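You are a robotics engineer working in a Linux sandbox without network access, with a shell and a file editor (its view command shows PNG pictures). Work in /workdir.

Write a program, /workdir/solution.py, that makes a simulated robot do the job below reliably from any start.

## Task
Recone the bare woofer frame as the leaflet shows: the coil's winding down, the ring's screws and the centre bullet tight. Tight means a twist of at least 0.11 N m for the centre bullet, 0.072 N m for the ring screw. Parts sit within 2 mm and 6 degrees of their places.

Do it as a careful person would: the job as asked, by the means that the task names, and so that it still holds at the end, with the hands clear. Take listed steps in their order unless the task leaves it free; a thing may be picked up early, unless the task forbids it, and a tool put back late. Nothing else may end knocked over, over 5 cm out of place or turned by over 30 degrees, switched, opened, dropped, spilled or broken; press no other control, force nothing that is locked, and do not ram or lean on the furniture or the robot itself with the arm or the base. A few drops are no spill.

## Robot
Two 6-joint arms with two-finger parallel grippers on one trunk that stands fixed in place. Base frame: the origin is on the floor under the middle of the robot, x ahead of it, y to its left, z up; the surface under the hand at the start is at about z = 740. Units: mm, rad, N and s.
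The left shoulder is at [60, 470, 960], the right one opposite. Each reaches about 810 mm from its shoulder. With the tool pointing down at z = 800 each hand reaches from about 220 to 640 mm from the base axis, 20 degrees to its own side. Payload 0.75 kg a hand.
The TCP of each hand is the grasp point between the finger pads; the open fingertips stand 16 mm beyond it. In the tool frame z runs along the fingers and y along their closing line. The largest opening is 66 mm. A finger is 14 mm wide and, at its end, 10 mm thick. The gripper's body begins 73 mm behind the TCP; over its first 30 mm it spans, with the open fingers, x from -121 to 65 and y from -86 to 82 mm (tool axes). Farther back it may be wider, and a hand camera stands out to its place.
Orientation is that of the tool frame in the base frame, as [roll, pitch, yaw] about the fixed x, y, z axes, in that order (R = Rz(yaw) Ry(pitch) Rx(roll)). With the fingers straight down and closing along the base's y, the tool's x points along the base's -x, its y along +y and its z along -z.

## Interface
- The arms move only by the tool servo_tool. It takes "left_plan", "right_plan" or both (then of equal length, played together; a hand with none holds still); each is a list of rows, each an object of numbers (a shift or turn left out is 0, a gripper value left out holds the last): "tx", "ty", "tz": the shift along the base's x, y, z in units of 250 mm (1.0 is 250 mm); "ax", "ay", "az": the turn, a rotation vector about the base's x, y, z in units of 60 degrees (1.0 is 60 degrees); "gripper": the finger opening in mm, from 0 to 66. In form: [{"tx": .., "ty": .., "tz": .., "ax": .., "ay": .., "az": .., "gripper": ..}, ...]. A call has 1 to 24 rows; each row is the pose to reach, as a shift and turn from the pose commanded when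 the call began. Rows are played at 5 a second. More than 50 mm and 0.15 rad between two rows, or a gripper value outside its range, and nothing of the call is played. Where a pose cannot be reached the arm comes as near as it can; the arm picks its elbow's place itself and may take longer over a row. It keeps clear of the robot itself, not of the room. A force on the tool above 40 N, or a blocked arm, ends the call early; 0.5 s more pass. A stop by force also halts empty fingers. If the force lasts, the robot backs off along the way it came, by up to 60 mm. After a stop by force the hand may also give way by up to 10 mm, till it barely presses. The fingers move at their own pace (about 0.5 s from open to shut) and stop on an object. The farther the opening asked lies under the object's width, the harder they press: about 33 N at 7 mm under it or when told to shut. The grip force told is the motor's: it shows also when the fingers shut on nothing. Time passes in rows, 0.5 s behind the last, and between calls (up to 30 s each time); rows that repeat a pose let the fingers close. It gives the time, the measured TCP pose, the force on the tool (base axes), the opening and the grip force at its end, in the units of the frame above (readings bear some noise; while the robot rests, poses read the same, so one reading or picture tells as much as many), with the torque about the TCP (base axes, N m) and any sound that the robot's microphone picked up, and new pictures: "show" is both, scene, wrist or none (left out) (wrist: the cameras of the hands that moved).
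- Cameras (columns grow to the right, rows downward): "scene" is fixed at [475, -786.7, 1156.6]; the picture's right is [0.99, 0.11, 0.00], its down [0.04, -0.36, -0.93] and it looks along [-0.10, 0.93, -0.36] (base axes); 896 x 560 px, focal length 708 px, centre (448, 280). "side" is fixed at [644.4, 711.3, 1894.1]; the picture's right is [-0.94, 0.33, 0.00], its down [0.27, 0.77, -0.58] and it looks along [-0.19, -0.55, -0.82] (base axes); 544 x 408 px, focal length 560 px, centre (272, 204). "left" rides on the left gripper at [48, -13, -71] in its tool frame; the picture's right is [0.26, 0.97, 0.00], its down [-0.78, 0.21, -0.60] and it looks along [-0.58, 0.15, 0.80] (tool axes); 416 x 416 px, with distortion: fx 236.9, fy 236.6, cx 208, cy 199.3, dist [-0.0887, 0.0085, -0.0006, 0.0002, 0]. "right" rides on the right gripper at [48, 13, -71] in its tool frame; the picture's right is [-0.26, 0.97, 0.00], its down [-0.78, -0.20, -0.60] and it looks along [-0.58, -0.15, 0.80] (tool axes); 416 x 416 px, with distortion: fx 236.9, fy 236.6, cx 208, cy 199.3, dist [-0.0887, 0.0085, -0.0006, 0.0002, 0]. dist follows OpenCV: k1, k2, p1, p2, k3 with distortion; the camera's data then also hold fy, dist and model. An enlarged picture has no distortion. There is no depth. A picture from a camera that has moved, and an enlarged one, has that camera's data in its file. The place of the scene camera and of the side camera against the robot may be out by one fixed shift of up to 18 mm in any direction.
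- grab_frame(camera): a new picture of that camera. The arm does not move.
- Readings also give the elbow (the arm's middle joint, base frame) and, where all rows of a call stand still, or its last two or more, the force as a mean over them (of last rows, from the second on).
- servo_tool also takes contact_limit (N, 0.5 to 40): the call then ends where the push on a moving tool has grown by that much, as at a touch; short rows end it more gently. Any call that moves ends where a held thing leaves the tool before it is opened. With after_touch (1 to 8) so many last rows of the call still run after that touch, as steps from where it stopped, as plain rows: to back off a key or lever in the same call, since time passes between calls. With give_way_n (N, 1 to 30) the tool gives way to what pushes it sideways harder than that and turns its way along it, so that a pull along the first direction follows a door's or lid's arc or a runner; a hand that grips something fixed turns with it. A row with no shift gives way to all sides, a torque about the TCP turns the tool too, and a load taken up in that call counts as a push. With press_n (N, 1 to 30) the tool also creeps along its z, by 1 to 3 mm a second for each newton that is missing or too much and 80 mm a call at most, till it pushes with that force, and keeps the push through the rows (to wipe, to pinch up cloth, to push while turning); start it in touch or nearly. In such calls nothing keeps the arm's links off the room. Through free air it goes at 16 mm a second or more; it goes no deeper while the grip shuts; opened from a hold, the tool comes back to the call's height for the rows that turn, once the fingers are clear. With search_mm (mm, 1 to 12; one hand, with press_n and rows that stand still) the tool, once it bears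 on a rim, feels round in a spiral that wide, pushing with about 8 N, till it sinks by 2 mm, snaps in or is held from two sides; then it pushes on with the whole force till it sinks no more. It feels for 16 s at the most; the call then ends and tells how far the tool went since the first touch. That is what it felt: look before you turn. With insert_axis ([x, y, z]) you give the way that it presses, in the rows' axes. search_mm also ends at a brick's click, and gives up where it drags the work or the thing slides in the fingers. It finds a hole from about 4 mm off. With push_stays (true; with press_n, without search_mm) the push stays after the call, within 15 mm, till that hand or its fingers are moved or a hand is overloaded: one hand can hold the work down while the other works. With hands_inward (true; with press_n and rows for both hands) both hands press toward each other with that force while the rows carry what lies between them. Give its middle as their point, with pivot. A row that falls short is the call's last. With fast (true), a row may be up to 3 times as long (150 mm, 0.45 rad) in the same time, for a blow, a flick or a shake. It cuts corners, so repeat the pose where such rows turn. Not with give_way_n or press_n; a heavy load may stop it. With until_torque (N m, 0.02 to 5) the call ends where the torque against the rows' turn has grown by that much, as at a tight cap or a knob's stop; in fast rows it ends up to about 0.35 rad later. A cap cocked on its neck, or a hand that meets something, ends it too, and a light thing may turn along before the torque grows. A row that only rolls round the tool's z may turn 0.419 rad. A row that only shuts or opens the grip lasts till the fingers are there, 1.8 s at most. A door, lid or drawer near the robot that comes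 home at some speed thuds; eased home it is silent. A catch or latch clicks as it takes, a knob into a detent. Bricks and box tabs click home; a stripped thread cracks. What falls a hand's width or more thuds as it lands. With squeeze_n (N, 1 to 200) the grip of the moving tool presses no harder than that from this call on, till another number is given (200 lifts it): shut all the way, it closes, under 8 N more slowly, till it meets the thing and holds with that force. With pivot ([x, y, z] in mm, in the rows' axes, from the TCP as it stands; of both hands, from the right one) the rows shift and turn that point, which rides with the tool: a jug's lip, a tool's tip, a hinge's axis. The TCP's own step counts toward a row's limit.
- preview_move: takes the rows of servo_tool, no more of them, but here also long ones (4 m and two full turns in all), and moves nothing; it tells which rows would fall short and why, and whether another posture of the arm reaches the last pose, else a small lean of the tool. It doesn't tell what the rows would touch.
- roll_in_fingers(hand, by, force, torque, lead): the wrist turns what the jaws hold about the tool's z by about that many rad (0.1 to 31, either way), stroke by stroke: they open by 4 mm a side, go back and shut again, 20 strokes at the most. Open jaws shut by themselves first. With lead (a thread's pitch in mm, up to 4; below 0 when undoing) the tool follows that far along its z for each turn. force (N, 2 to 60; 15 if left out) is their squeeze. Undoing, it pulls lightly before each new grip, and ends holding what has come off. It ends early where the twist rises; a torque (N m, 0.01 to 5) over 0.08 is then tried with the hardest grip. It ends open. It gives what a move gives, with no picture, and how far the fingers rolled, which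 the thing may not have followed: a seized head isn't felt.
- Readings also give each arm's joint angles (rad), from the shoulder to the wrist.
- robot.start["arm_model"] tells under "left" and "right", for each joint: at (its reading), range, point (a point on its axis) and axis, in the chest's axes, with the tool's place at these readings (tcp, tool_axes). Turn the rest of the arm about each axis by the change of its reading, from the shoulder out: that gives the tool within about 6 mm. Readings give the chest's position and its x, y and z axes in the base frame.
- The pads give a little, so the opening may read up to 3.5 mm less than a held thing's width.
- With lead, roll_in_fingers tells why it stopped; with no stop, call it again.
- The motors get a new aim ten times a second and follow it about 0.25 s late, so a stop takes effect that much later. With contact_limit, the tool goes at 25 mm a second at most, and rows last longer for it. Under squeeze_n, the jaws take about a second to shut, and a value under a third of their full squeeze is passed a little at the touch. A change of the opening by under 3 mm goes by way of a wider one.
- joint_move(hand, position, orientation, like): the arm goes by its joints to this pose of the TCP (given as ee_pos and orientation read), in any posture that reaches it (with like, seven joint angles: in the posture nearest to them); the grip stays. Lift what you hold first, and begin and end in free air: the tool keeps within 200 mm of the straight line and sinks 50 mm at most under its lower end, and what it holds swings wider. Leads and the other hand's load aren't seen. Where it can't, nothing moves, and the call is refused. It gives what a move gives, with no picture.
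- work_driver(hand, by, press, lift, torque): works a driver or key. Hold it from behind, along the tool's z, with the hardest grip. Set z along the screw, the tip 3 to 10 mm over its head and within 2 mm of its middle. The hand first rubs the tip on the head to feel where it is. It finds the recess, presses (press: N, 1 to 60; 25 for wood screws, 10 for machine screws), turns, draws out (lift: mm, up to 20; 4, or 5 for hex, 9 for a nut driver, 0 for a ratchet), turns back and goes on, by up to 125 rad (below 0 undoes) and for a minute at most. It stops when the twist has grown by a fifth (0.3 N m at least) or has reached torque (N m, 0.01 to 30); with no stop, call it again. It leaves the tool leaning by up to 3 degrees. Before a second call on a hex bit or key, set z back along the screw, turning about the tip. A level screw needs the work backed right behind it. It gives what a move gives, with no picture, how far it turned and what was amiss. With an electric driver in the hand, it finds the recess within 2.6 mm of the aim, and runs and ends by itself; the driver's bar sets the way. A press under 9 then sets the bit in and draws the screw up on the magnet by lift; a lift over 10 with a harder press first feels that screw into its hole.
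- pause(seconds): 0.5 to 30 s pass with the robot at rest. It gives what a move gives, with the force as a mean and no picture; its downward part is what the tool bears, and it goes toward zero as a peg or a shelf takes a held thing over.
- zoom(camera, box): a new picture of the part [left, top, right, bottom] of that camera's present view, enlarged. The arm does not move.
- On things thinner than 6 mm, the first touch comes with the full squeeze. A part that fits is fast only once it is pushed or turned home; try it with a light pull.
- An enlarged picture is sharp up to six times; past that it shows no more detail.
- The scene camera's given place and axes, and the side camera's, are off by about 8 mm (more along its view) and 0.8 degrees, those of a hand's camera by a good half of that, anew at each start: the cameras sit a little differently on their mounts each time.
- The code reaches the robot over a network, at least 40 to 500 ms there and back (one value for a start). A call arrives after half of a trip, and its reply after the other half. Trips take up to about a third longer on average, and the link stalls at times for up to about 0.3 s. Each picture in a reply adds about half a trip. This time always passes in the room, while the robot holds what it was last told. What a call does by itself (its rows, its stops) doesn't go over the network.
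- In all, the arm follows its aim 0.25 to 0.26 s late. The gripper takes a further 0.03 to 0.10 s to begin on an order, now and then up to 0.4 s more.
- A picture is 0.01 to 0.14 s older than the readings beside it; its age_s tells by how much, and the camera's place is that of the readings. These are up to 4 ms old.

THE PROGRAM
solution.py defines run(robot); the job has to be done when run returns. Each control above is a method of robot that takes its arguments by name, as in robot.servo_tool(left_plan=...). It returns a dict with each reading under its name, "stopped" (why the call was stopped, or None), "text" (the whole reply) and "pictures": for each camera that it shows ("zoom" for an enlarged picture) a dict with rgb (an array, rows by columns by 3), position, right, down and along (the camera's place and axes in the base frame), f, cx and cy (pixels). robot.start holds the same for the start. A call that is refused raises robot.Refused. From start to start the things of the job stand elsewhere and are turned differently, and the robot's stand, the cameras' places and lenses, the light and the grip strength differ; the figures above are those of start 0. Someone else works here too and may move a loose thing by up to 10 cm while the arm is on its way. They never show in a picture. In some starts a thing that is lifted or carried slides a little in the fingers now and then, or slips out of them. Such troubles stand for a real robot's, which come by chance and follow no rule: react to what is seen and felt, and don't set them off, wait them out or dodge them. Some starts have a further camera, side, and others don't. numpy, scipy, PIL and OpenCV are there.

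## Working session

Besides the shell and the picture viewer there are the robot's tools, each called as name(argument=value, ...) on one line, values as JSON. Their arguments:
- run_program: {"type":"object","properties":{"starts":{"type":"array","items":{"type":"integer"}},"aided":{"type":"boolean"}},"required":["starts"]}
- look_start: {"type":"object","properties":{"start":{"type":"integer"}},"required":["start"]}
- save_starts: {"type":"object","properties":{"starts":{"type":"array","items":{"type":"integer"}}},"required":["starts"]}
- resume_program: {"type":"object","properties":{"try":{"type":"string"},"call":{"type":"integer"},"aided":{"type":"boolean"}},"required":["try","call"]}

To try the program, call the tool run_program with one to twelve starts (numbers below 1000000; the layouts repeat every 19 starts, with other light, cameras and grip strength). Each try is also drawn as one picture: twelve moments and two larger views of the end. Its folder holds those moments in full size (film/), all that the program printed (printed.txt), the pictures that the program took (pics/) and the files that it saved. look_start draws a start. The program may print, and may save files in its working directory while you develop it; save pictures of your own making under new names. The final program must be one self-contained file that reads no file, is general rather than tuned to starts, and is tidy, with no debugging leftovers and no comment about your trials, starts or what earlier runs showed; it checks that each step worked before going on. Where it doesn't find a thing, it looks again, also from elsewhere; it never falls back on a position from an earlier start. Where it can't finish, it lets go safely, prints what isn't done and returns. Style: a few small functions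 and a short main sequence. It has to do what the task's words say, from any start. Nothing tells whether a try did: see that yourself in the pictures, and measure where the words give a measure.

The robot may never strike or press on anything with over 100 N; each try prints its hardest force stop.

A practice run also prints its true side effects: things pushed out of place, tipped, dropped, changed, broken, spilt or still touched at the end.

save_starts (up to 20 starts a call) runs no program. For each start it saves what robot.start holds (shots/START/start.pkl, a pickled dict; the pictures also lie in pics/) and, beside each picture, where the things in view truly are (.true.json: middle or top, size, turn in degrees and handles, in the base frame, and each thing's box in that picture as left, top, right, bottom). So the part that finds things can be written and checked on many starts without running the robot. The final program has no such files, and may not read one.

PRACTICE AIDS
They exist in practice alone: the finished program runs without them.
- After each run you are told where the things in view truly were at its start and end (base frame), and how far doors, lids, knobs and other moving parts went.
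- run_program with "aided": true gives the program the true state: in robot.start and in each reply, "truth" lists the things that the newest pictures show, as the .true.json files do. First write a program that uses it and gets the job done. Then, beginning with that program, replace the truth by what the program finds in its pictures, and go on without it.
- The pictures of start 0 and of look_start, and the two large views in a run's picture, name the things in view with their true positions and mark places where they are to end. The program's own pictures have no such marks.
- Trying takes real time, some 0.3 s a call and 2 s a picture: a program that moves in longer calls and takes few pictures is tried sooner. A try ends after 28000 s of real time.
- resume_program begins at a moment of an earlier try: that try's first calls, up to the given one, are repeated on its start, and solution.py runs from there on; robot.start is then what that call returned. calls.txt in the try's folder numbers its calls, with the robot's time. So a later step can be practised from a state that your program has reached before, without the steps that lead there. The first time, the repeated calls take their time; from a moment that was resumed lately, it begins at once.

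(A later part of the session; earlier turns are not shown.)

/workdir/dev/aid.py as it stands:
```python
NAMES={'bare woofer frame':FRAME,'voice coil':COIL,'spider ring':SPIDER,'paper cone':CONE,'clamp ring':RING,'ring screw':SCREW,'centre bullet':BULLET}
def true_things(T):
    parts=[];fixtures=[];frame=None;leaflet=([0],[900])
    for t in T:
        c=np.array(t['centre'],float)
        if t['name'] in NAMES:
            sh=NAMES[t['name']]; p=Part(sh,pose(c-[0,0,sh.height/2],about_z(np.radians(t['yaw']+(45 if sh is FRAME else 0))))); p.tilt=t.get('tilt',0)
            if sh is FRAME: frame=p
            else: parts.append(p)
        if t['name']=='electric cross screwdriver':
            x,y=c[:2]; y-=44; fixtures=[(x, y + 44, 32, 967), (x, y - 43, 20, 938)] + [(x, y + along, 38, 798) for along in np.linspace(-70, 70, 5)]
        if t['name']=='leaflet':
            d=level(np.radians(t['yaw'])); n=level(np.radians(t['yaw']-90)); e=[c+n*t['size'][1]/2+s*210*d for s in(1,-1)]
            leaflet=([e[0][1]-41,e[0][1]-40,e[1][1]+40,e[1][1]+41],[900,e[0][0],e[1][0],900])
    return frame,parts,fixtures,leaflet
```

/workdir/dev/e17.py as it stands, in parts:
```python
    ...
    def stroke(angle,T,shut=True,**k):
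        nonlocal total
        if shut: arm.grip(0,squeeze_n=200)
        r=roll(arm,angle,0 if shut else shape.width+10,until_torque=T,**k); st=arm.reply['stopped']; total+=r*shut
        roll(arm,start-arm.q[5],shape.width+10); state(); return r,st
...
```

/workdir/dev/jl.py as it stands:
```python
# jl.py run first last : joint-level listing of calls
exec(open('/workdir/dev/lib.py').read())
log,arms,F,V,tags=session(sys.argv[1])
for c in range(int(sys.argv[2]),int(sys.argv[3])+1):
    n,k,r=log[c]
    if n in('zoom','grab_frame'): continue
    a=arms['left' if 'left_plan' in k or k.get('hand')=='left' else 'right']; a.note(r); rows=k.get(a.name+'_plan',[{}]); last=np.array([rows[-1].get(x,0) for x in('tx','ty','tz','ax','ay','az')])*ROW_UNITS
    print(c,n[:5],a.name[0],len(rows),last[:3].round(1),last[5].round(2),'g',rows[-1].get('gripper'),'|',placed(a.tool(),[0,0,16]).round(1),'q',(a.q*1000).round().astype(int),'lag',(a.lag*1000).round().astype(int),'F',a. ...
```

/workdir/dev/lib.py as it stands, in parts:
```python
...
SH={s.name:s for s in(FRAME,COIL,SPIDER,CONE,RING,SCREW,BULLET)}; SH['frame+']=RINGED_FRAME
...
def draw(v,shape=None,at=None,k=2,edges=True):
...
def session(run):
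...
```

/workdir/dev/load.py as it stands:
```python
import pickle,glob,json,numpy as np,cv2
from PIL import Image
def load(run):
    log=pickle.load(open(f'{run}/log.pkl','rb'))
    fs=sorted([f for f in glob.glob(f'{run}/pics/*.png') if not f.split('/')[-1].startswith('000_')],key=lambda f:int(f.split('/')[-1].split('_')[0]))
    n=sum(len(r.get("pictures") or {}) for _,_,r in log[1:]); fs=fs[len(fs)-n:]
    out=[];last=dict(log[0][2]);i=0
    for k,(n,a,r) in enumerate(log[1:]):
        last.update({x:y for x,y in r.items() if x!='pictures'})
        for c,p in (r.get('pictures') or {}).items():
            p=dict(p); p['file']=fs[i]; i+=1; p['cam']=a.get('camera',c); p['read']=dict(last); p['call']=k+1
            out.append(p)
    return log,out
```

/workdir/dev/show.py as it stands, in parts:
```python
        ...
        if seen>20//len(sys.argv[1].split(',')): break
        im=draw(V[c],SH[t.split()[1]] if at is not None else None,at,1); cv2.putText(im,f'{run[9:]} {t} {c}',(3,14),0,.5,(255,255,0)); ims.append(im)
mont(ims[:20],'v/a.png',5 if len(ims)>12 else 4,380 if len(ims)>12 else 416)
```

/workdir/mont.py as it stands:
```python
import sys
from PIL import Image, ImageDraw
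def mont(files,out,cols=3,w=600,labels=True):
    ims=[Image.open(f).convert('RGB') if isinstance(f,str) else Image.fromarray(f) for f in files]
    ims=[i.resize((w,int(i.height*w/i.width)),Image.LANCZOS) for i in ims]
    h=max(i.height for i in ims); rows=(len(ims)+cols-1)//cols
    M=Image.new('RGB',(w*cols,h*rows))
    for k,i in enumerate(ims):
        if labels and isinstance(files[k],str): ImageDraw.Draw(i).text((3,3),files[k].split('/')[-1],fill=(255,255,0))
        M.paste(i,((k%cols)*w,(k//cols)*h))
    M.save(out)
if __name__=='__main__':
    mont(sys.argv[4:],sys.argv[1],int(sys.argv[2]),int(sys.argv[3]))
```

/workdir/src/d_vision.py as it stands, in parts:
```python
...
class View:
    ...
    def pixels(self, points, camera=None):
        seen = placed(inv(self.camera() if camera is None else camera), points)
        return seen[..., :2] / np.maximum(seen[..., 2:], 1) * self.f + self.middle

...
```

```bash
cd /workdir; python3 dev/jl.py 026_start7 117 124 | cut -c1-170;  python3 dev/jl.py 026_start7 156 180| cut -c1-170; python3 dev/jl.py 026_start2 125 129| cut -c1-170; sed -n '/> plan/,$p' runs/026_start10/out.txt | grep -v '^      c' | grep -v 'fit find' | cut -c1-170 | sed -n '18,40p'
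```

```text
117 servo r 2 [0.4 0.5 0. ] -0.0 g None | [ 365.1 -385.9  741.2] q [ 277  374 2247   27  483  727] lag [ 1 12 -6 -3 -1  0] F [-6 -3  6] M [ 0.02  0.12 -0.1 ] 30.1 
118 servo r 2 [0. 0. 0.] 0.0 g 0.0 | [ 365.5 -385.8  741.2] q [ 279  374 2247   19  481  737] lag [ 1 13 -9 -3  3  0] F [-10  -3   5] M [ 0.19 -0.19 -0.06] 15.4 
119 servo r 2 [0. 0. 0.] 0.0 g 0.0 | [ 365.9 -385.7  741.3] q [ 279  374 2246   19  482  737] lag [ 1 13 -6 -2  3  0] F [-8 -3  5] M [ 0.13 -0.2  -0.03] 15.4 
120 servo r 6 [ 5.2  1.5 41.2] -0.0 g None | [ 364.7 -386.   771.4] q [ 281  279 2245   13  579  747] lag [  2 -25  -9  -2   5   0] F [  0  -1 -12] M [ 0.14 -0.36 -0.08] 
122 servo r 7 [ -5.1  -1.8 121.2] 0.0 g None | [ 362.7 -386.7  891.4] q [ 279  -15 2122   13 1002  747] lag [ 1 -2  3 -2 -1  0] F [3 0 1] M [ 0.04  0.11 -0.03] 0.3 STOP
123 servo r 3 [0.6 0.1 0.2] -0.0 g None | [ 362.6 -386.2  891.4] q [ 279  -15 2122   16 1002  745] lag [-1  0 -1  3 -4  0] F [-1  0  1] M [-0.19  0.27  0.04] 0.3 
124 servo r 2 [0. 0. 0.] 0.0 g 12.3 | [ 362.7 -386.6  891.3] q [ 277  -16 2123   18 1001  740] lag [-3 -2  1  3 -4  0] F [1 2 1] M [-0.19  0.28  0.06] 12.3 
156 servo r 2 [0. 0. 0.] 0.0 g 0.0 | [ 379.8 -460.8  741.7] q [  35  381 2232   30  494 -235] lag [-2 15 -1  1 -3  0] F [-4  1  7] M [-0.05  0.24  0.04] 15.7 
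157 servo r 2 [0. 0. 0.] 0.0 g 0.0 | [ 379.8 -460.8  741.7] q [  35  381 2232   30  494 -235] lag [-2 18 -1  2 -2  0] F [-5  1  8] M [-0.08  0.17  0.06] 15.4 
158 servo r 6 [ 8.   0.7 43.7] 0.0 g None | [ 379.4 -460.8  772.4] q [  34  287 2227   28  596 -233] lag [  2 -27  -9  -2   5   0] F [  0  -2 -13] M [ 0.02 -0.4  -0.09] 1
160 servo r 7 [ -5.5  -1.  119.5] -0.0 g None | [ 378.1 -461.6  891.8] q [  33   -3 2108   19 1004 -224] lag [  0 -25 -13  -1   6   0] F [  0   0 -12] M [ 0.08 -0.44  0.0
161 servo r 17 [-11.3 354.2 -10.8] 0.25 g None | [ 377.8 -115.3  888.6] q [ 846  488 1394   27 1246  344] lag [  2  12 -12  -3   6   0] F [-13 -16  -4] M [ 0.41 -0.19 -0.
162 servo r 5 [ -0.5   0.5 -50.6] 0.01 g None | [ 378.  -111.9  841.7] q [ 846  544 1465   39 1100  328] lag [ 0 12  7  1 -6  0] F [3 3 5] M [-0.34  0.27  0.02] 15.1 
165 servo r 3 [3.6 1.7 4.6] -0.0 g None | [ 379.3 -112.1  841. ] q [ 845  545 1466   34 1096  327] lag [ 0 14 -9 -2  5  0] F [-11 -12   0] M [ 0.31 -0.21 -0.05] 15.1 
166 servo r 3 [ -1.8  -1.8 -15.4] -0.01 g None | [ 381.3 -111.7  830.9] q [ 845  561 1475   29 1063  336] lag [ 0 16  8 -1 -6  0] F [3 3 6] M [-0.3   0.34  0.01] 15.1 
169 servo r 2 [-0.9 -0.3 -8.1] 0.0 g None | [ 380.2 -113.   821.6] q [ 845  579 1478   29 1056  337] lag [ 0 17  6  1 -3  0] F [0 0 5] M [-0.17  0.11  0.05] 15.1 
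170 servo r 2 [-0.5  0.3 -3.4] 0.0 g None | [ 379.9 -112.5  818.7] q [ 846  584 1479   29 1049  336] lag [ 1 13  7  1 -6  0] F [3 3 5] M [-0.35  0.28  0.04] 15.1 
171 servo r 2 [-0.3  0.  -1.9] 0.0 g None | [ 378.9 -113.   816.4] q [ 847  588 1481   29 1049  337] lag [ 1 19 -1  2  5  0] F [-6 -8  3] M [ 0.26 -0.3   0.08] 15.1 
172 servo r 2 [ 0.2  0.3 -0.8] 0.0 g None | [ 378.7 -113.1  816. ] q [ 848  590 1479   27 1051  339] lag [ 1 21  1  0  3  0] F [-4 -6  4] M [ 0.2  -0.15  0.05] 15.1 
173 servo r 2 [ 0.3  0.3 -0.6] 0.0 g None | [ 378.7 -113.4  815.7] q [ 847  590 1479   28 1053  336] lag [ 1 22  4 -1 -6  0] F [-2 -3  6] M [-0.33  0.27 -0.09] 15.1 
174 servo r 2 [ 0.3  0.4 -0.4] 0.0 g None | [ 379.  -112.5  814.6] q [ 847  592 1481   30 1045  337] lag [ 0 13  5  3 -7  0] F [1 1 5] M [-0.44  0.27  0.05] 15.1 
175 servo r 2 [ 0.1  0.  -2.5] 0.0 g None | [ 379.  -112.3  812.6] q [ 847  595 1482   32 1039  337] lag [ 0 19  8  2 -6  0] F [1 2 7] M [-0.42  0.24 -0.01] 15.1 
176 servo r 2 [ 0.1 -0.  -2.5] 0.0 g None | [ 379.1 -112.3  810.7] q [ 846  600 1481   33 1038  330] lag [ 1 28 10 -1 -7  0] F [1 0 9] M [-0.38  0.35 -0.08] 15.1 
177 servo r 2 [ 0.  -0.  -2.5] -0.0 g None | [ 379.3 -112.2  810.4] q [ 846  600 1482   32 1035  331] lag [ 1 39 12  0 -7  0] F [ 0 -1 12] M [-0.43  0.38 -0.04] 15.1 
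178 servo r 2 [-0.  -0.1 -2.5] 0.0 g None | [ 379.6 -112.1  810.2] q [ 846  602 1478   33 1038  328] lag [ 0 54  1  1  4  0] F [-14 -16  11] M [ 0.22 -0.24 -0.01] 15.1 
179 servo r 4 [ 8.6  9.3 49.4] 0.0 g None | [ 386.2 -108.   830. ] q [ 844  575 1454   27 1062  329] lag [ 0 -3  7 -1 -3  0] F [6 7 1] M [-0.17  0.21  0.02] 0.0 STOP
180 servo r 3 [0.8 1.  0.3] -0.0 g None | [ 386.  -108.1  829.9] q [ 844  575 1454   27 1062  329] lag [ 1  2 -1  0  0  0] F [-1 -1  0] M [ 0.02 -0.01 -0.02] 0.0 
125 servo r 2 [-0.8 -0.5 -0.5] 0.0 g None | [ 413.8 -173.9  744. ] q [ 785  553 1960 -691  374 1127] lag [ 2 12 -3 -2  3  0] F [-3 -5  4] M [0.27 0.   0.04] 30.0 
126 servo r 2 [0. 0. 0.] 0.0 g 0.0 | [ 413.4 -173.9  743.4] q [ 785  555 1958 -684  377 1114] lag [ 0 15 -6  2  7  0] F [-6 -7  5] M [ 0.42 -0.16  0.24] 15.6 
127 servo r 2 [0. 0. 0.] 0.0 g 0.0 | [ 413.3 -173.8  743.3] q [ 785  555 1957 -677  378 1108] lag [ 0 15 -6  2  6  0] F [-7 -8  4] M [ 0.39 -0.24  0.18] 15.4 
128 servo r 6 [ 3.3  4.1 45.7] 0.0 g None | [ 413.8 -173.9  772.7] q [ 786  479 1956 -573  444  998] lag [-1  3 -6  1  5  0] F [-5 -4  0] M [ 0.29 -0.13  0.17] 0.1 STOP
129 servo r 3 [-1.3 -0.1 -0. ] 0.0 g None | [ 413.8 -173.9  772.7] q [ 786  479 1956 -573  444  998] lag [ 1 -2 -1  0  5  0] F [ 0 -1 -2] M [ 0.32 -0.1   0.11] 0.1 
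> lower 158 t 315.2 w 367 cpu 31 left
< lower 1.57
> check_seated 169 t 329.2 w 384 cpu 31 left coil
  fit check_seated frame [169] [ 2.31 -2.73  0.  ] [ 0.  0. -0.] 0.95 at [376.7  20.5 776. ] true [379.0, 19.0, 776.0] y-87 t0
  fit check_seated coil [170, 171] [ 0.53 -0.27  0.13] [ 0.4 -0.5  0. ] 0.47 at [377.1  20.1 772.1] true [379.0, 19.0, 772.0] y-17 t0
> plan 172 t 329.2 w 387 cpu 31
< plan left [516. 157. 777.] tilt 0 span 559 place 0
> pick 172 t 329.2 w 388 cpu 32 left
  fit pick bullet [174] [-0.51 -0.7   0.  ] [0. 0. 0.] 0.82 at [516.  156.3 777. ] true [517.0, 156.0, 777.0] y169 t0
  fit pick bullet [176] [ 0.06 -0.31  0.  ] [0. 0. 0.] 0.63 at [516.1 156.  777. ] true [517.0, 156.0, 777.0] y169 t0
    grip 181 22.1 17.6
    grip 182 22.1 17.6
  fit gauge_grip bullet [184] [-0.51  0.37  1.12] [ 0.5 -0.2 -0. ] 0.98 at [517.3 154.6 807.2] true [519.0, 154.0, 806.0] y169 t0
> insert 185 t 346.2 w 405 cpu 32 left
    !! 185 ['stopped in row 6 (left hand): the held thing left the tool; the commanded pose is now the measured one']
< TROUBLE insert the bullet slipped out of the fingers
> survey 189 t 353.8 w 412 cpu 32
< survey [('cone', [463.0, 283.0, 757.0]), ('spider', [334.0, 282.0, 754.0]), ('ring', [358.0, -157.0, 744.0]), ('bullet', [653.0, 420.0, 777.0]), ('screw', [454.0, 151.0
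> plan 209 t 393.1 w 453 cpu 36
< TROUBLE plan no arm can take the bullet to its place
> survey 209 t 393.1 w 454 cpu 36
< survey [('cone', [463.0, 283.0, 756.0]), ('spider', [334.0, 282.0, 754.0]), ('ring', [358.0, -157.0, 744.0]), ('bullet', [569.0, -506.0, 777.0]), ('screw', [418.0, -242
> plan 228 t 434.8 w 495 cpu 39
```

```bash
cd /workdir; cat > dev/sh2.py <<'E'
# sh2.py run:call[,call] ... : montage of views with their last tagged outline
exec(open('/workdir/dev/lib.py').read())
ims=[]
for item in sys.argv[1:]:
    run,calls=item.split(':'); log,arms,F,V,tags=session(run)
    for c in map(int,calls.split(',')):
        T=[t for t in tags if t[1]==c] or [('- -',c,None)]; t,_,at=T[-1]
        im=draw(V[c],SH[t.split()[1]] if at is not None else None,at,1); cv2.putText(im,f'{run[9:]} {t} {c}',(3,14),0,.5,(255,255,0)); ims.append(im)
mont(ims,'v/a.png',min(4,len(ims)),416)
E
python3 dev/sh2.py 026_start7:121,159,164,167,168 026_start2:118,168,176
```

```text
(no output)
```

View /workdir/v/a.png

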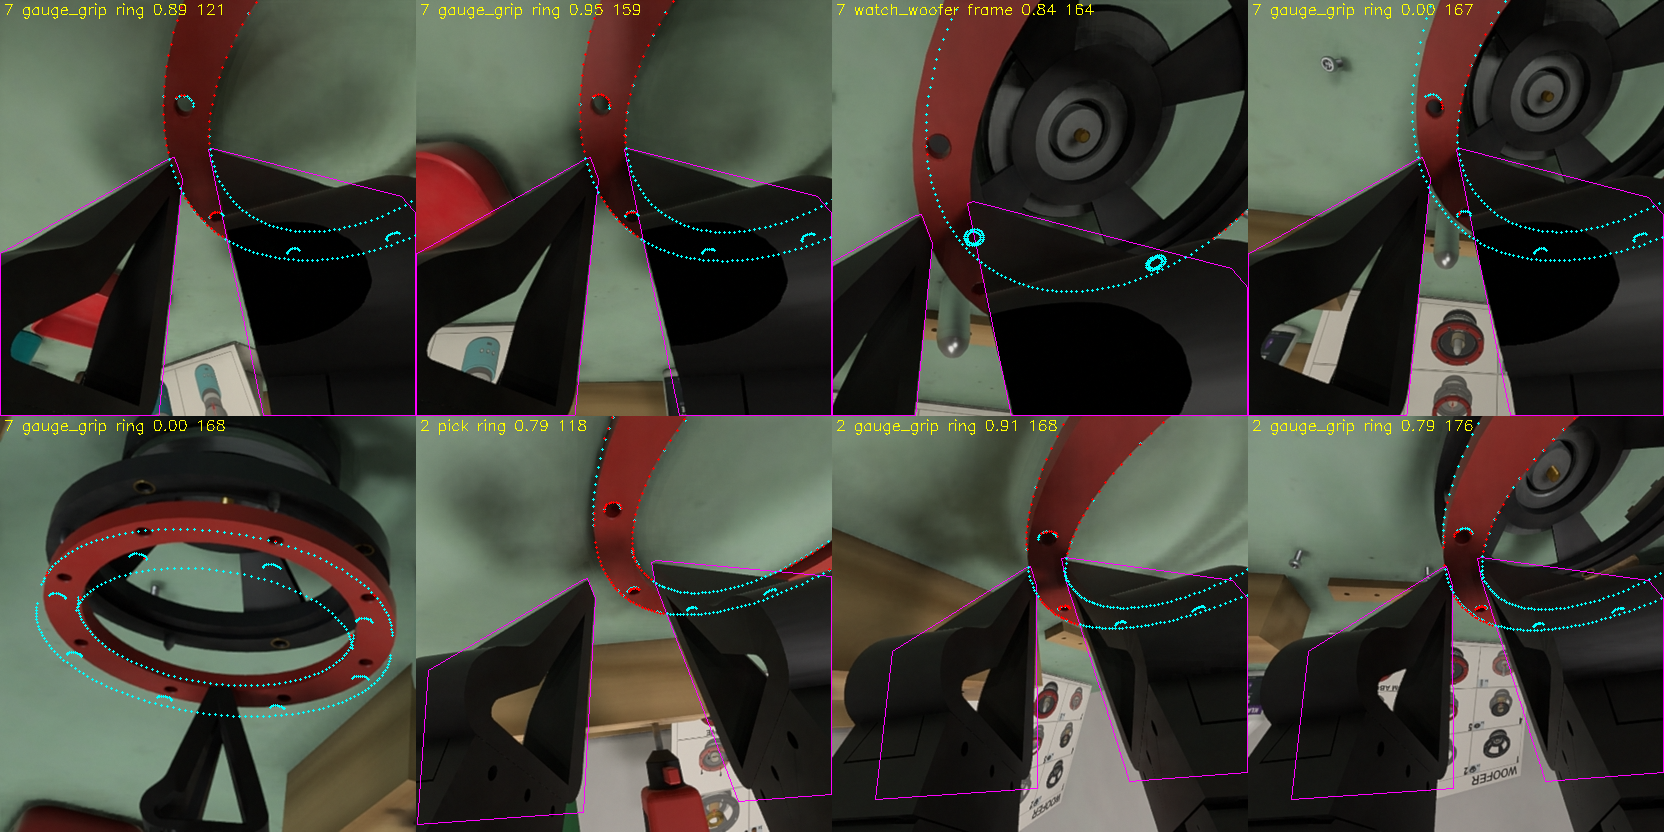

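```bash
cd /workdir; for s in 8 16 1; do echo "== $s"; grep -B3 'TROUBLE pick' runs/026_start$s/out.txt | cut -c1-170; done; for s in 9 12 15 16 18; do echo "== $s"; grep  'check_seated\|< lower\|< plan\|!!' runs/026_start$s/out.txt | grep -v '^>' | cut -c1-170; done
```

```text
== 8
> pick 106 t 241.3 w 272 cpu 27 right
  fit pick coil [109] [ 3.48 -1.25  0.  ] [0. 0. 0.] 0.65 at [535.6 -66.3 760. ] true [535.0, -64.0, 760.0] y160 t0
  fit pick coil [111] [0. 0. 0.] [0. 0. 0.] 0.0 at [535.6 -66.3 760. ] true [589.0, -82.0, 760.0] y158 t0
< TROUBLE pick the coil is no longer under the hand
--
> pick 131 t 297.4 w 328 cpu 33 right
  fit pick coil [137] [ 1.72 -2.8   0.  ] [0. 0. 0.] 0.54 at [589.4 -84.4 760. ] true [589.0, -82.0, 760.0] y158 t0
  fit pick coil [139] [0. 0. 0.] [0. 0. 0.] 0.0 at [589.4 -84.4 760. ] true [589.0, -82.0, 760.0] y158 t0
< TROUBLE pick the coil is no longer under the hand
--
> pick 160 t 360.6 w 388 cpu 38 right
  fit pick coil [165] [ 1.07 -2.81  0.  ] [0. 0. 0.] 0.55 at [588.8 -84.3 760. ] true [589.0, -82.0, 760.0] y158 t0
  fit pick coil [167] [0. 0. 0.] [0. 0. 0.] 0.0 at [588.8 -84.3 760. ] true [589.0, -82.0, 760.0] y158 t0
< TROUBLE pick the coil is no longer under the hand
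== 16
< plan left [416. 227. 760.] tilt 0 span 434 place 0
> pick 110 t 242.6 w 283 cpu 28 left
  fit pick coil [112] [0. 0. 0.] [0. 0. 0.] 0.0 at [415.9 227.4 760. ] true [419.0, 226.0, 760.0] y-162 t0
< TROUBLE pick the coil is not where it was
== 1
> pick 104 t 242.6 w 284 cpu 30 right
  fit pick ring [107] [0.29 0.11 0.  ] [ 0.  0. -0.] 0.9 at [ 386.4 -195.2  744. ] true [392.0, -195.0, 744.0] y4 t0
  fit pick ring [109] [0. 0. 0.] [0. 0. 0.] 0.0 at [ 386.4 -195.2  744. ] true [341.0, -199.0, 744.0] y4 t0
< TROUBLE pick the ring is no longer under the hand
== 9
< plan left [327. 115. 760.] tilt 8 span 421 place 0
< lower 0.34
  fit check_seated frame [153] [ 0.76 -0.91  0.  ] [0. 0. 0.] 0.83 at [370.7 -20.7 776. ] true [368.0, -19.0, 776.0] y-90 t0
  fit check_seated coil [154, 155] [-0.73  1.21  0.01] [ 0.3 -0.2  0. ] 0.41 at [369.9 -19.6 772. ] true [368.0, -18.0, 772.0] y49 t0
< plan left [338. 227. 754.] tilt 8 span 343 place 0
< lower 1.02
  fit check_seated frame [210] [ 0.04 -0.22  0.  ] [ 0.  0. -0.] 0.92 at [370.2 -20.5 776. ] true [368.0, -19.0, 776.0] y-90 t0
  fit check_seated spider [211, 212] [ 0.39 -0.69  0.22] [ 0.1 -0.1  0. ] 0.54 at [370.5 -21.2 778.2] true [369.0, -19.0, 778.0] y-117 t0
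< plan left [478. 177. 762.] tilt 8 span 481 place 0
< lower 0.99
  fit check_seated frame [253] [ 1.24 -1.29  0.  ] [ 0.  0. -0.] 0.95 at [371.2 -21.7 776. ] true [369.0, -20.0, 776.0] y-90 t0
  fit check_seated cone [254, 255] [-0.5  -0.16  2.14] [-0.4  0.  -0. ] 0.49 at [370.7 -21.8 798.1] true [369.0, -20.0, 796.0] y-116 t0
< TROUBLE check_seated the cone does not sit in its place
== 12
< plan right [515.  33. 760.] tilt 32 span 571 place 0
< lower 0.1
  fit check_seated frame [146] [0.14 0.62 0.  ] [0.  0.  0.1] 0.66 at [333.  -39.1 776. ] true [331.0, -43.0, 776.0] y-84 t0
  fit check_seated coil [147, 148] [ 0.2  -0.18  0.07] [ 0.   0.1 -0. ] 0.4 at [333.2 -39.3 772.1] true [331.0, -42.0, 772.0] y-172 t0
< plan left [287. 181. 754.] tilt 8 span 385 place 0
< lower 0.14
  fit check_seated frame [197] [ 0.84 -1.45  0.  ] [0.  0.  0.5] 0.79 at [333.5 -41.3 776. ] true [332.0, -45.0, 776.0] y-83 t0
  fit check_seated spider [198, 199] [-0.22  0.14  0.11] [ 0.2  0.2 -0. ] 0.5 at [333.3 -41.2 778.1] true [332.0, -45.0, 778.0] y10 t0
< plan left [447. 240. 754.] tilt 8 span 421 place 0
< lower 0.41
  fit check_seated frame [243] [ 2.1  -3.53  0.  ] [ 0.   0.  -0.5] 0.95 at [336. -45. 776.] true [334.0, -49.0, 776.0] y-84 t0
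  fit check_seated cone [244, 245] [0.03 0.14 2.06] [-0.3 -0.3  0. ] 0.51 at [335.9 -44.8 798.1] true [335.0, -49.0, 796.0] y132 t0
< TROUBLE check_seated the cone does not sit in its place
== 15
< plan left [333. 260. 760.] tilt 0 span 348 place 0
< lower 13.22
< lower 14.05
< lower 1.06
  fit check_seated frame [184] [ 0.14 -0.28  0.  ] [0.  0.  0.1] 0.91 at [357.7 130.4 776. ] true [356.0, 131.0, 776.0] y8 t0
  fit check_seated coil [185, 186] [0.02 0.23 0.46] [ 0.5 -0.7  0. ] 0.39 at [357.4 130.4 772.5] true [356.0, 131.0, 772.0] y-92 t0
< plan left [334. 326. 754.] tilt 0 span 313 place 0
< lower 0.77
  fit check_seated frame [242] [-0.01 -0.27  0.  ] [0.  0.  0.1] 0.9 at [357.4 130.4 776. ] true [356.0, 131.0, 776.0] y8 t0
  fit check_seated spider [243, 244] [ 0.44 -0.74  0.16] [0.2 0.4 0. ] 0.48 at [357.9 129.7 778.2] true [356.0, 130.0, 778.0] y-106 t0
< plan left [484. 367. 754.] tilt 0 span 438 place 0
< lower -0.06
  fit check_seated frame [290] [ 0.25 -0.32  0.  ] [0. 0. 0.] 0.93 at [357.6 130.3 776. ] true [356.0, 131.0, 776.0] y8 t0
  fit check_seated cone [291, 292] [-0.19 -0.06  2.46] [-0.2  0.1 -0. ] 0.51 at [357.4 130.3 798.5] true [357.0, 131.0, 796.0] y-161 t0
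< TROUBLE check_seated the cone does not sit in its place
== 16
< plan left [416. 227. 760.] tilt 0 span 434 place 0
< plan left [416. 228. 760.] tilt 0 span 433 place 0
< lower 14.26
< lower 12.56
< lower 0.92
  fit check_seated frame [213] [ 0.09 -0.1   0.  ] [0.  0.  0.1] 0.83 at [404.1  20.7 776. ] true [406.0, 19.0, 776.0] y-167 t0
  fit check_seated coil [214, 215] [0.1  0.65 0.06] [ 0.7 -0.3  0. ] 0.42 at [404.1  21.1 772.1] true [406.0, 19.0, 772.0] y86 t0
< plan left [332. 281. 754.] tilt 8 span 305 place 0
< lower -0.16
  fit check_seated frame [261] [-0.07  0.19  0.  ] [ 0.  0. -0.] 0.89 at [403.9  21.  776. ] true [406.0, 19.0, 776.0] y-167 t0
  fit check_seated spider [262, 263] [ 1.09 -0.43  0.08] [0.3 0.3 0. ] 0.52 at [405.   20.5 778.1] true [407.0, 19.0, 778.0] y-111 t0
< plan left [450. 327. 755.] tilt 8 span 385 place 0
< lower 0.35
  fit check_seated frame [309] [ 1.01 -1.86  0.  ] [ 0.   0.  -0.2] 0.86 at [405.   19.1 776. ] true [407.0, 17.0, 776.0] y-167 t0
  fit check_seated cone [310, 311] [ 0.11 -0.14  2.09] [-0.3  0.2 -0. ] 0.52 at [405.2  19.  798.1] true [408.0, 17.0, 796.0] y-126 t0
< TROUBLE check_seated the cone does not sit in its place
== 18
< plan left [562. 212. 760.] tilt 8 span 539 place 0
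< lower 0.19
  fit check_seated frame [154] [ 2.05 -2.79  0.  ] [0.  0.  0.2] 0.92 at [363.5  -1.4 776. ] true [361.0, -2.0, 776.0] y-8 t0
  fit check_seated coil [155, 156] [ 0.05  0.05 -0.1 ] [ 0.  -0.9  0. ] 0.4 at [363.3  -1.3 771.9] true [361.0, -2.0, 772.0] y-111 t0
< plan left [343. 284. 754.] tilt 0 span 342 place 0
    !! 178 ['stopped in row 1 (left hand): the force on the tool passed its limit at 40 N (the readings are from after the stop); the commanded pose is now the mea']
< lower -0.08
  fit check_seated frame [214] [ 0.81 -1.35  0.  ] [0.  0.  0.1] 0.89 at [364.2  -2.7 776. ] true [362.0, -3.0, 776.0] y-8 t0
  fit check_seated spider [215, 216] [ 0.3  -0.56  0.18] [ 0.1  0.6 -0. ] 0.54 at [364.5  -3.3 778.2] true [362.0, -4.0, 778.0] y-120 t0
< plan left [475. 343. 751.] tilt 0 span 433 place 0
< lower 2.06
  fit check_seated frame [262] [-0.1  -0.23  0.  ] [ 0.  0. -0.] 0.94 at [364.1  -2.5 776. ] true [362.0, -3.0, 776.0] y-8 t0
  fit check_seated cone [263, 264] [-0.24 -0.08  2.22] [-0.6 -0.2  0. ] 0.5 at [363.8  -2.4 798.2] true [362.0, -3.0, 796.0] y159 t0
< TROUBLE check_seated the cone does not sit in its place
```

```bash
cd /workdir; python3 dev/sh2.py 026_start8:109,137,139,167 026_start16:112 026_start9:154,155,254 026_start15:291,292 026_start18:215,216;  sed -n '/> insert/,/check_seated/p' runs/026_start15/out.txt | head -50 | cut -c1-150
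```

```text
> insert 120 t 269.8 w 305 cpu 30 left
  fit watch_woofer/s frame [123] [0.07 0.13 0.  ] [ 0.   0.  -0.1] 0.72 at [357.6 130.9 776. ] true [356.0, 131.0, 776.0] y8 t0
  fit watch_woofer frame [123, 124] [0.08 0.2  0.  ] [ 0.  0. -0.] 0.78 at [357.6 130.7 776. ] true [356.0, 131.0, 776.0] y8 t0
  fit gauge_grip coil [127] [ 0.06  0.58 -0.55] [-0.1 -0.   0. ] 0.78 at [358.3 130.4 802.2] true [357.0, 131.0, 801.0] y-92 t1
      c g 128 [-0.84  1.33  7.04] 0.3 [-2.2  2.2  3.4]
      c g 129 [-0.42  1.12  4.33] 0.3 [-1.4  1.4  5. ]
      c g 130 [-0.72  1.4   1.33] 0.4 [-4.7  6.1  4.1]
      c g 131 [ 1.04 -0.66  0.45] 0.4 [-0.2 -0.4  4.4]
      c g 132 [ 0.84 -0.56 -0.75] 0.4 [ 3.2 -4.   3.8]
      c g 133 [ 0.73 -0.05 -0.77] 0.5 [-1.1  0.8  3.6]
      c g 134 [ 0.52  0.04 -0.97] 0.4 [-0.8  1.8  3.2]
      c g 135 [-0.78  0.4  -1.05] 0.2 [-0.4  0.1  2.6]
      c g 136 [-0.88  0.5  -1.25] 0.2 [-3.3  3.7  2.5]
      c g 137 [-0.98  0.49 -1.25] 0.3 [-7.2  8.5  2.9]
      c g 138 [ 0.04  0.42 -1.46] 0.4 [ 2.2 -2.7  3.7]
> lower 139 t 293.7 w 333 cpu 31 left
      c l 139 [ 0.84 -0.26 13.73] 0.4 [-3.7  3.6  3.8]
      c l 140 [ 0.63 -0.17 13.33] 0.4 [-6.5  8.5  6.7]
      c l 141 [ 0.42 -0.26 13.22] 0.4 [-2.7  2.8 10.8]
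< lower 13.22
  fit watch_woofer/s frame [143] [0.05 0.11 0.  ] [ 0.  0. -0.] 0.59 at [357.6 130.9 776. ] true [356.0, 131.0, 776.0] y8 t0
  fit watch_woofer frame [143, 144] [-0.13 -0.06  0.  ] [ 0.  0. -0.] 0.71 at [357.5 130.7 776. ] true [356.0, 131.0, 776.0] y8 t0
  fit gauge_grip coil [146] [-0.27  0.31 -0.51] [ 0.1 -0.  -0. ] 0.77 at [358.  130.  802.5] true [357.0, 131.0, 802.0] y-92 t1
      c g 147 [-1.4   0.34  6.63] 0.2 [ 1.1 -2.2  6. ]
      c g 148 [-0.88  1.43  2.51] 0.2 [-2.2  1.8  3.3]
      c g 149 [-0.38  1.91  0.4 ] 0.4 [-2.5  0.8  5.1]
      c g 150 [-0.68  2.3  -1.51] 0.5 [-8.7 10.9  3.3]
      c g 151 [ 0.36  0.72 -1.58] 0.2 [-3.2  4.7  2.7]
      c g 152 [ 0.46  0.72 -1.68] 0.1 [-3.   3.5  2.8]
      c g 153 [ 0.46  0.52 -1.78] 0.2 [-0.5  2.5  5.1]
      c g 154 [ 0.57  0.53 -1.78] 0.2 [-2.   2.3  5.3]
      c g 155 [ 0.56  0.42 -1.78] 0.3 [-5.5  7.4  2.5]
      c g 156 [ 0.56  0.32 -1.78] 0.4 [-0.6  3.7  3.6]
> lower 157 t 313.1 w 360 cpu 31 left
      c l 157 [ 0.67  0.13 14.23] 0.4 [0.4 2.6 6.8]
      c l 158 [ 0.89 -1.05 14.04] 0.6 [0.1 2.2 8.8]
      c l 159 [ 0.91 -1.35 14.05] 0.8 [-5.1  5.6 12.4]
< lower 14.05
  fit watch_woofer/s frame [161] [0.06 0.12 0.  ] [ 0.  0. -0.] 0.61 at [357.6 130.8 776. ] true [356.0, 131.0, 776.0] y8 t0
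  fit watch_woofer frame [161, 162] [ 0.05 -0.05  0.  ] [ 0.  0. -0.] 0.72 at [357.5 130.6 776. ] true [356.0, 131.0, 776.0] y8 t0
  fit gauge_grip coil [164] [ 0.27 -0.25  0.83] [ 0.2 -0.3 -0. ] 0.71 at [357.3 131.  801.7] true [356.0, 132.0, 801.0] y-92 t1
      c g 165 [-0.38  1.59  6.36] 0.4 [1.3 0.  4.5]
      c g 166 [-0.57  1.77  3.05] 0.4 [-1.2  2.6  4.3]
      c g 167 [0.05 0.99 2.16] 0.4 [-2.1  1.1  4.8]
      c g 168 [-0.25  1.27 -0.65] 0.4 [-3.   4.1  4.1]
      c g 169 [-0.61 -0.25 -0.8 ] 0.0 [ 0.  -0.4  3.5]
      c g 170 [-0.61 -0.25 -1.  ] 0.0 [-0.3  0.2  3.3]
      c g 171 [-0.61 -0.15 -1.1 ] 0.0 [-3.6  4.3  3.6]
      c g 172 [-0.51 -0.15 -1.2 ] 0.0 [-3.3  4.   4. ]
> lower 173 t 330.4 w 385 cpu 32 left
```

View /workdir/v/a.png

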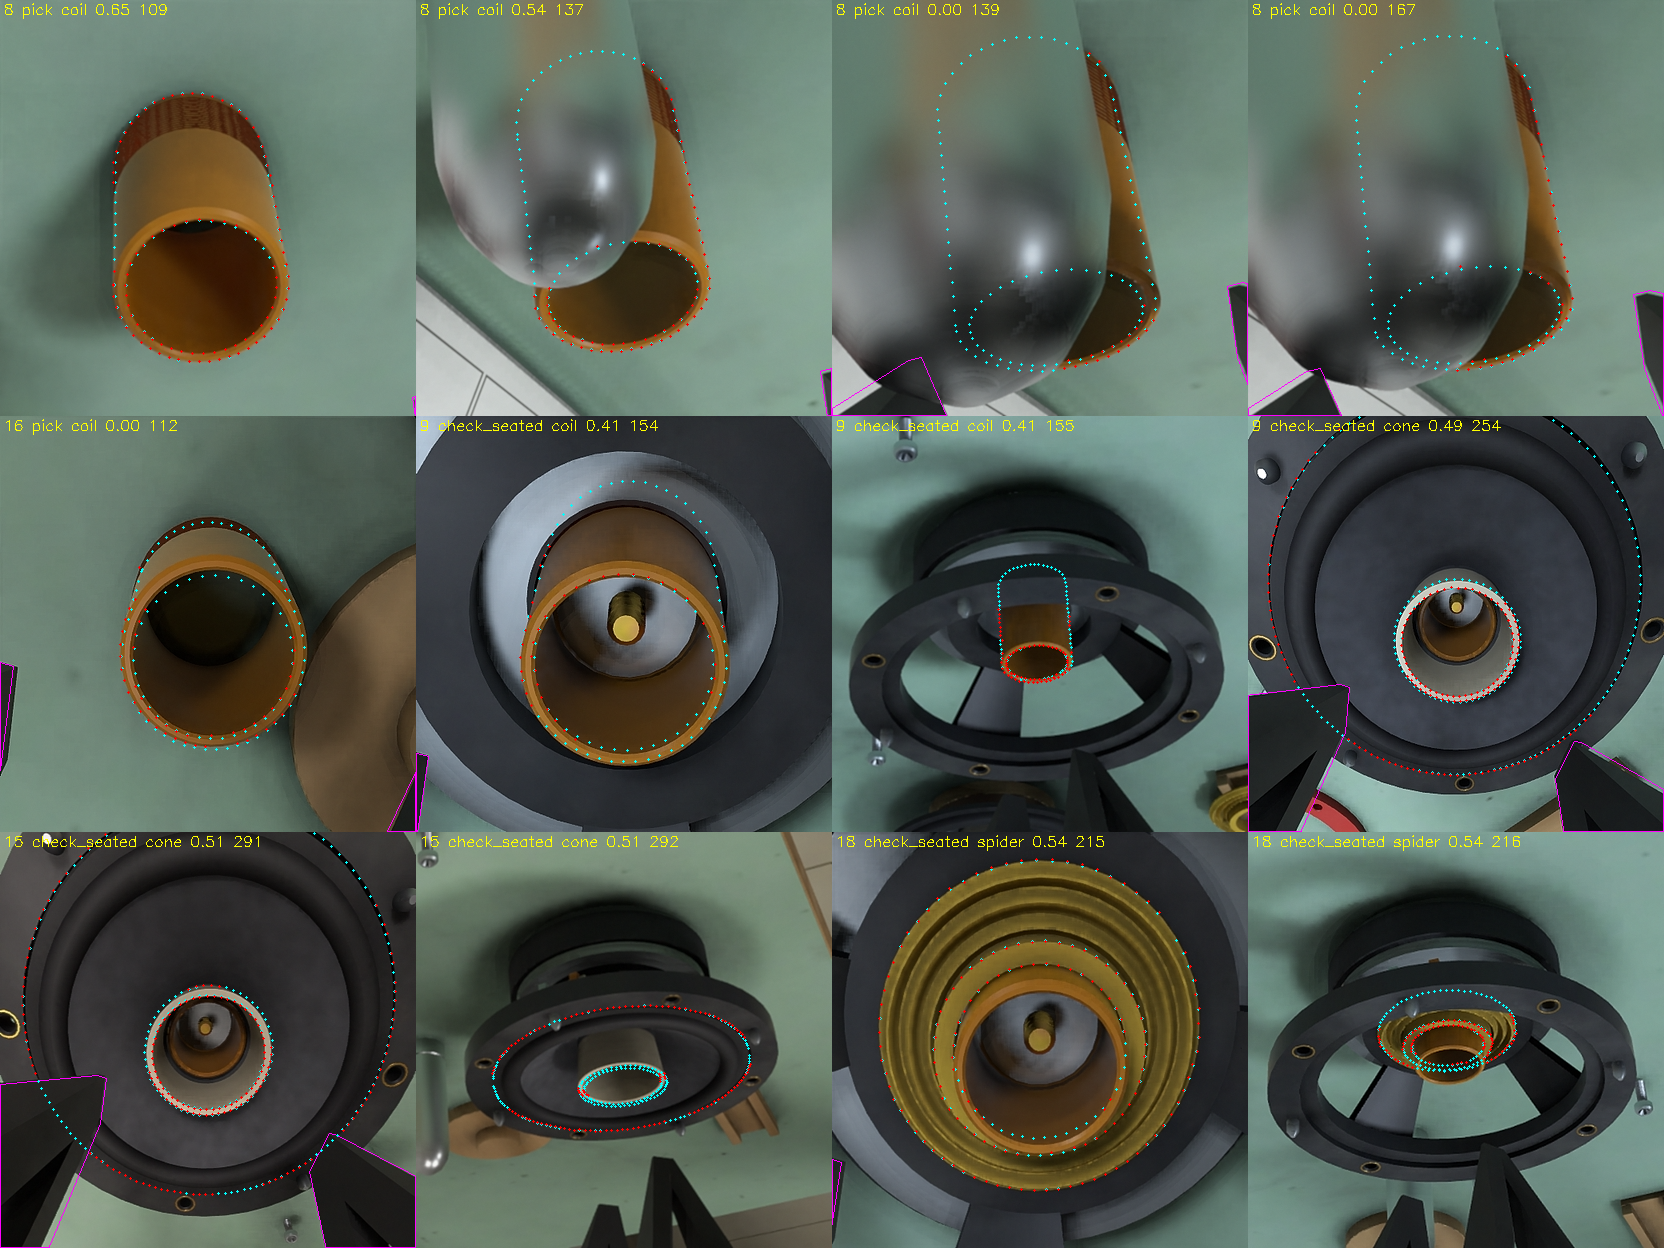

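```bash
cd /workdir
python3 - <<'E'
exec(open('/workdir/dev/lib.py').read())
log,arms,F,V,tags=session('026_start10'); ims=[]
for c in sorted(V.P):
    if 189<c<210:
        v=V[c]; u=v.pixels(np.array([494,137,752.]))
        if (u>20).all() and (u<396).all():
            x,y=u.round().astype(int); ims+= [v.rgb, cv2.resize(np.pad(v.rgb,((60,60),(60,60),(0,0)))[y:y+120,x:x+120],(416,416),interpolation=cv2.INTER_CUBIC)]
mont(ims,'v/a.png',4,416)
E
```

```text
(no output)
```

View /workdir/v/a.png

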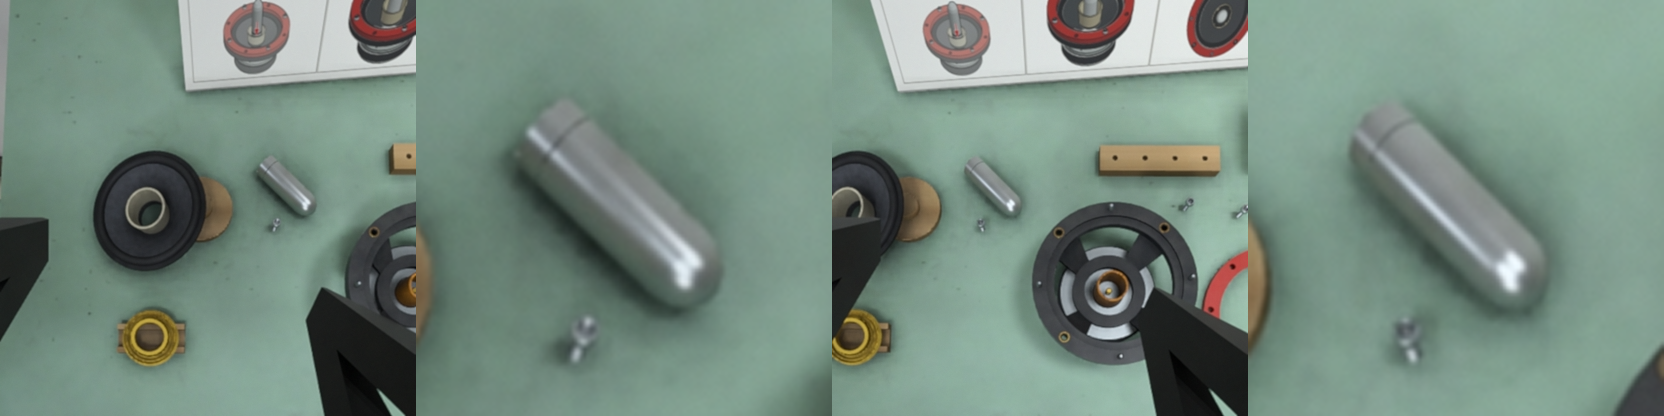

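```bash
cd /workdir; python3 dev/sh2.py 026_start2:216,217,220 026_start5:216,217 026_start1:222,223,208; grep -n "watch_woofer\|gauge" runs/026_start1/out.txt | tail -8 | cut -c1-160; python3 - <<'E'
import pickle,glob
for r in sorted(glob.glob('/workdir/runs/02[456]_start*')):
    L=pickle.load(open(r+'/log.pkl','rb')); F={n:max(x[2].get(n+'_finger_force',0) for x in L) for n in('left','right')}
    jm=[(round(b[2]['clock']-a[2].get('clock',0),1)) for a,b in zip(L,L[1:]) if b[0]=='joint_move']
    if max(F.values())>1: print(r[-11:],F,jm)
E
```

```text
47:  fit watch_woofer frame [151, 152] [-0.27  0.21  0.  ] [0.  0.  0.1] 0.83 at [353.9  82.  776. ] true [359.0, 81.0, 776.0] y-102 t0
48:  fit gauge_grip ring [155, 156] [ 0.07  0.02 -0.3 ] [-0.3  0.6 -0.8] 0.81 at [353.8  83.3 834. ] true [359.0, 83.0, 834.0] y-58 t1
82:  fit gauge_grip screw [196] [ 1.   -0.23  0.01] [-0.  -1.6  0. ] 0.77 at [557.  215.1 776.9] true [562.0, 216.0, 777.0] y-151 t1
84:  fit watch_woofer/s frame [199] [ 0.11 -0.33  0.  ] [ 0.  0. -4.] 0.55 at [355.4  84.1 779. ] true [360.0, 83.0, 776.0] y-102 t0
85:  fit watch_woofer frame [199, 200] [-0.01  0.69  0.  ] [0.  0.  0.5] 0.56 at [355.3  83.9 779. ] true [360.0, 83.0, 776.0] y-102 t0
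86:  fit gauge_grip screw [203] [-0.78  0.35  0.01] [-0.2 -0.2  0. ] 0.86 at [317.5 140.1 839.8] true [323.0, 140.0, 839.0] y-177 t1
102:  fit watch_woofer/s frame [222] [0.07 0.26 0.  ] [0.  0.  0.2] 0.66 at [355.5  83.9 779. ] true [360.0, 83.0, 776.0] y-103 t0
103:  fit watch_woofer frame [222, 223] [-0.   -0.18  0.  ] [ 0.   0.  -0.7] 0.69 at [355.3  83.7 779. ] true [360.0, 83.0, 776.0] y-103 t0
025_start10 {'left': 0.3, 'right': 15.8} []
/025_start2 {'left': 0.2, 'right': 19.0} []
/025_start7 {'left': 0.2, 'right': 20.1} []
/026_start1 {'left': 26.5, 'right': 19.4} [1.0]
026_start10 {'left': 18.6, 'right': 0.2} []
026_start12 {'left': 19.5, 'right': 19.1} []
026_start15 {'left': 19.9, 'right': 0.3} []
026_start16 {'left': 18.4, 'right': 0.2} []
026_start18 {'left': 17.3, 'right': 0.2} []
/026_start2 {'left': 33.4, 'right': 33.4} [0.8]
/026_start5 {'left': 0.2, 'right': 33.5} [1.1]
/026_start6 {'left': 0.2, 'right': 33.6} [0.8]
/026_start7 {'left': 0.2, 'right': 33.7} []
/026_start8 {'left': 0.3, 'right': 24.6} [1.0]
/026_start9 {'left': 20.3, 'right': 0.3} []Traceback (most recent call last):
  File "/workdir/dev/sh2.py", line 8, in <module>
    im=draw(V[c],SH[t.split()[1]] if at is not None else None,at,1); cv2.putText(im,f'{run[9:]} {t} {c}',(3,14),0,.5,(255,255,0)); ims.append(im)
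            ~^^^
  File "<string>", line 24, in __missing__
KeyError: 208
```

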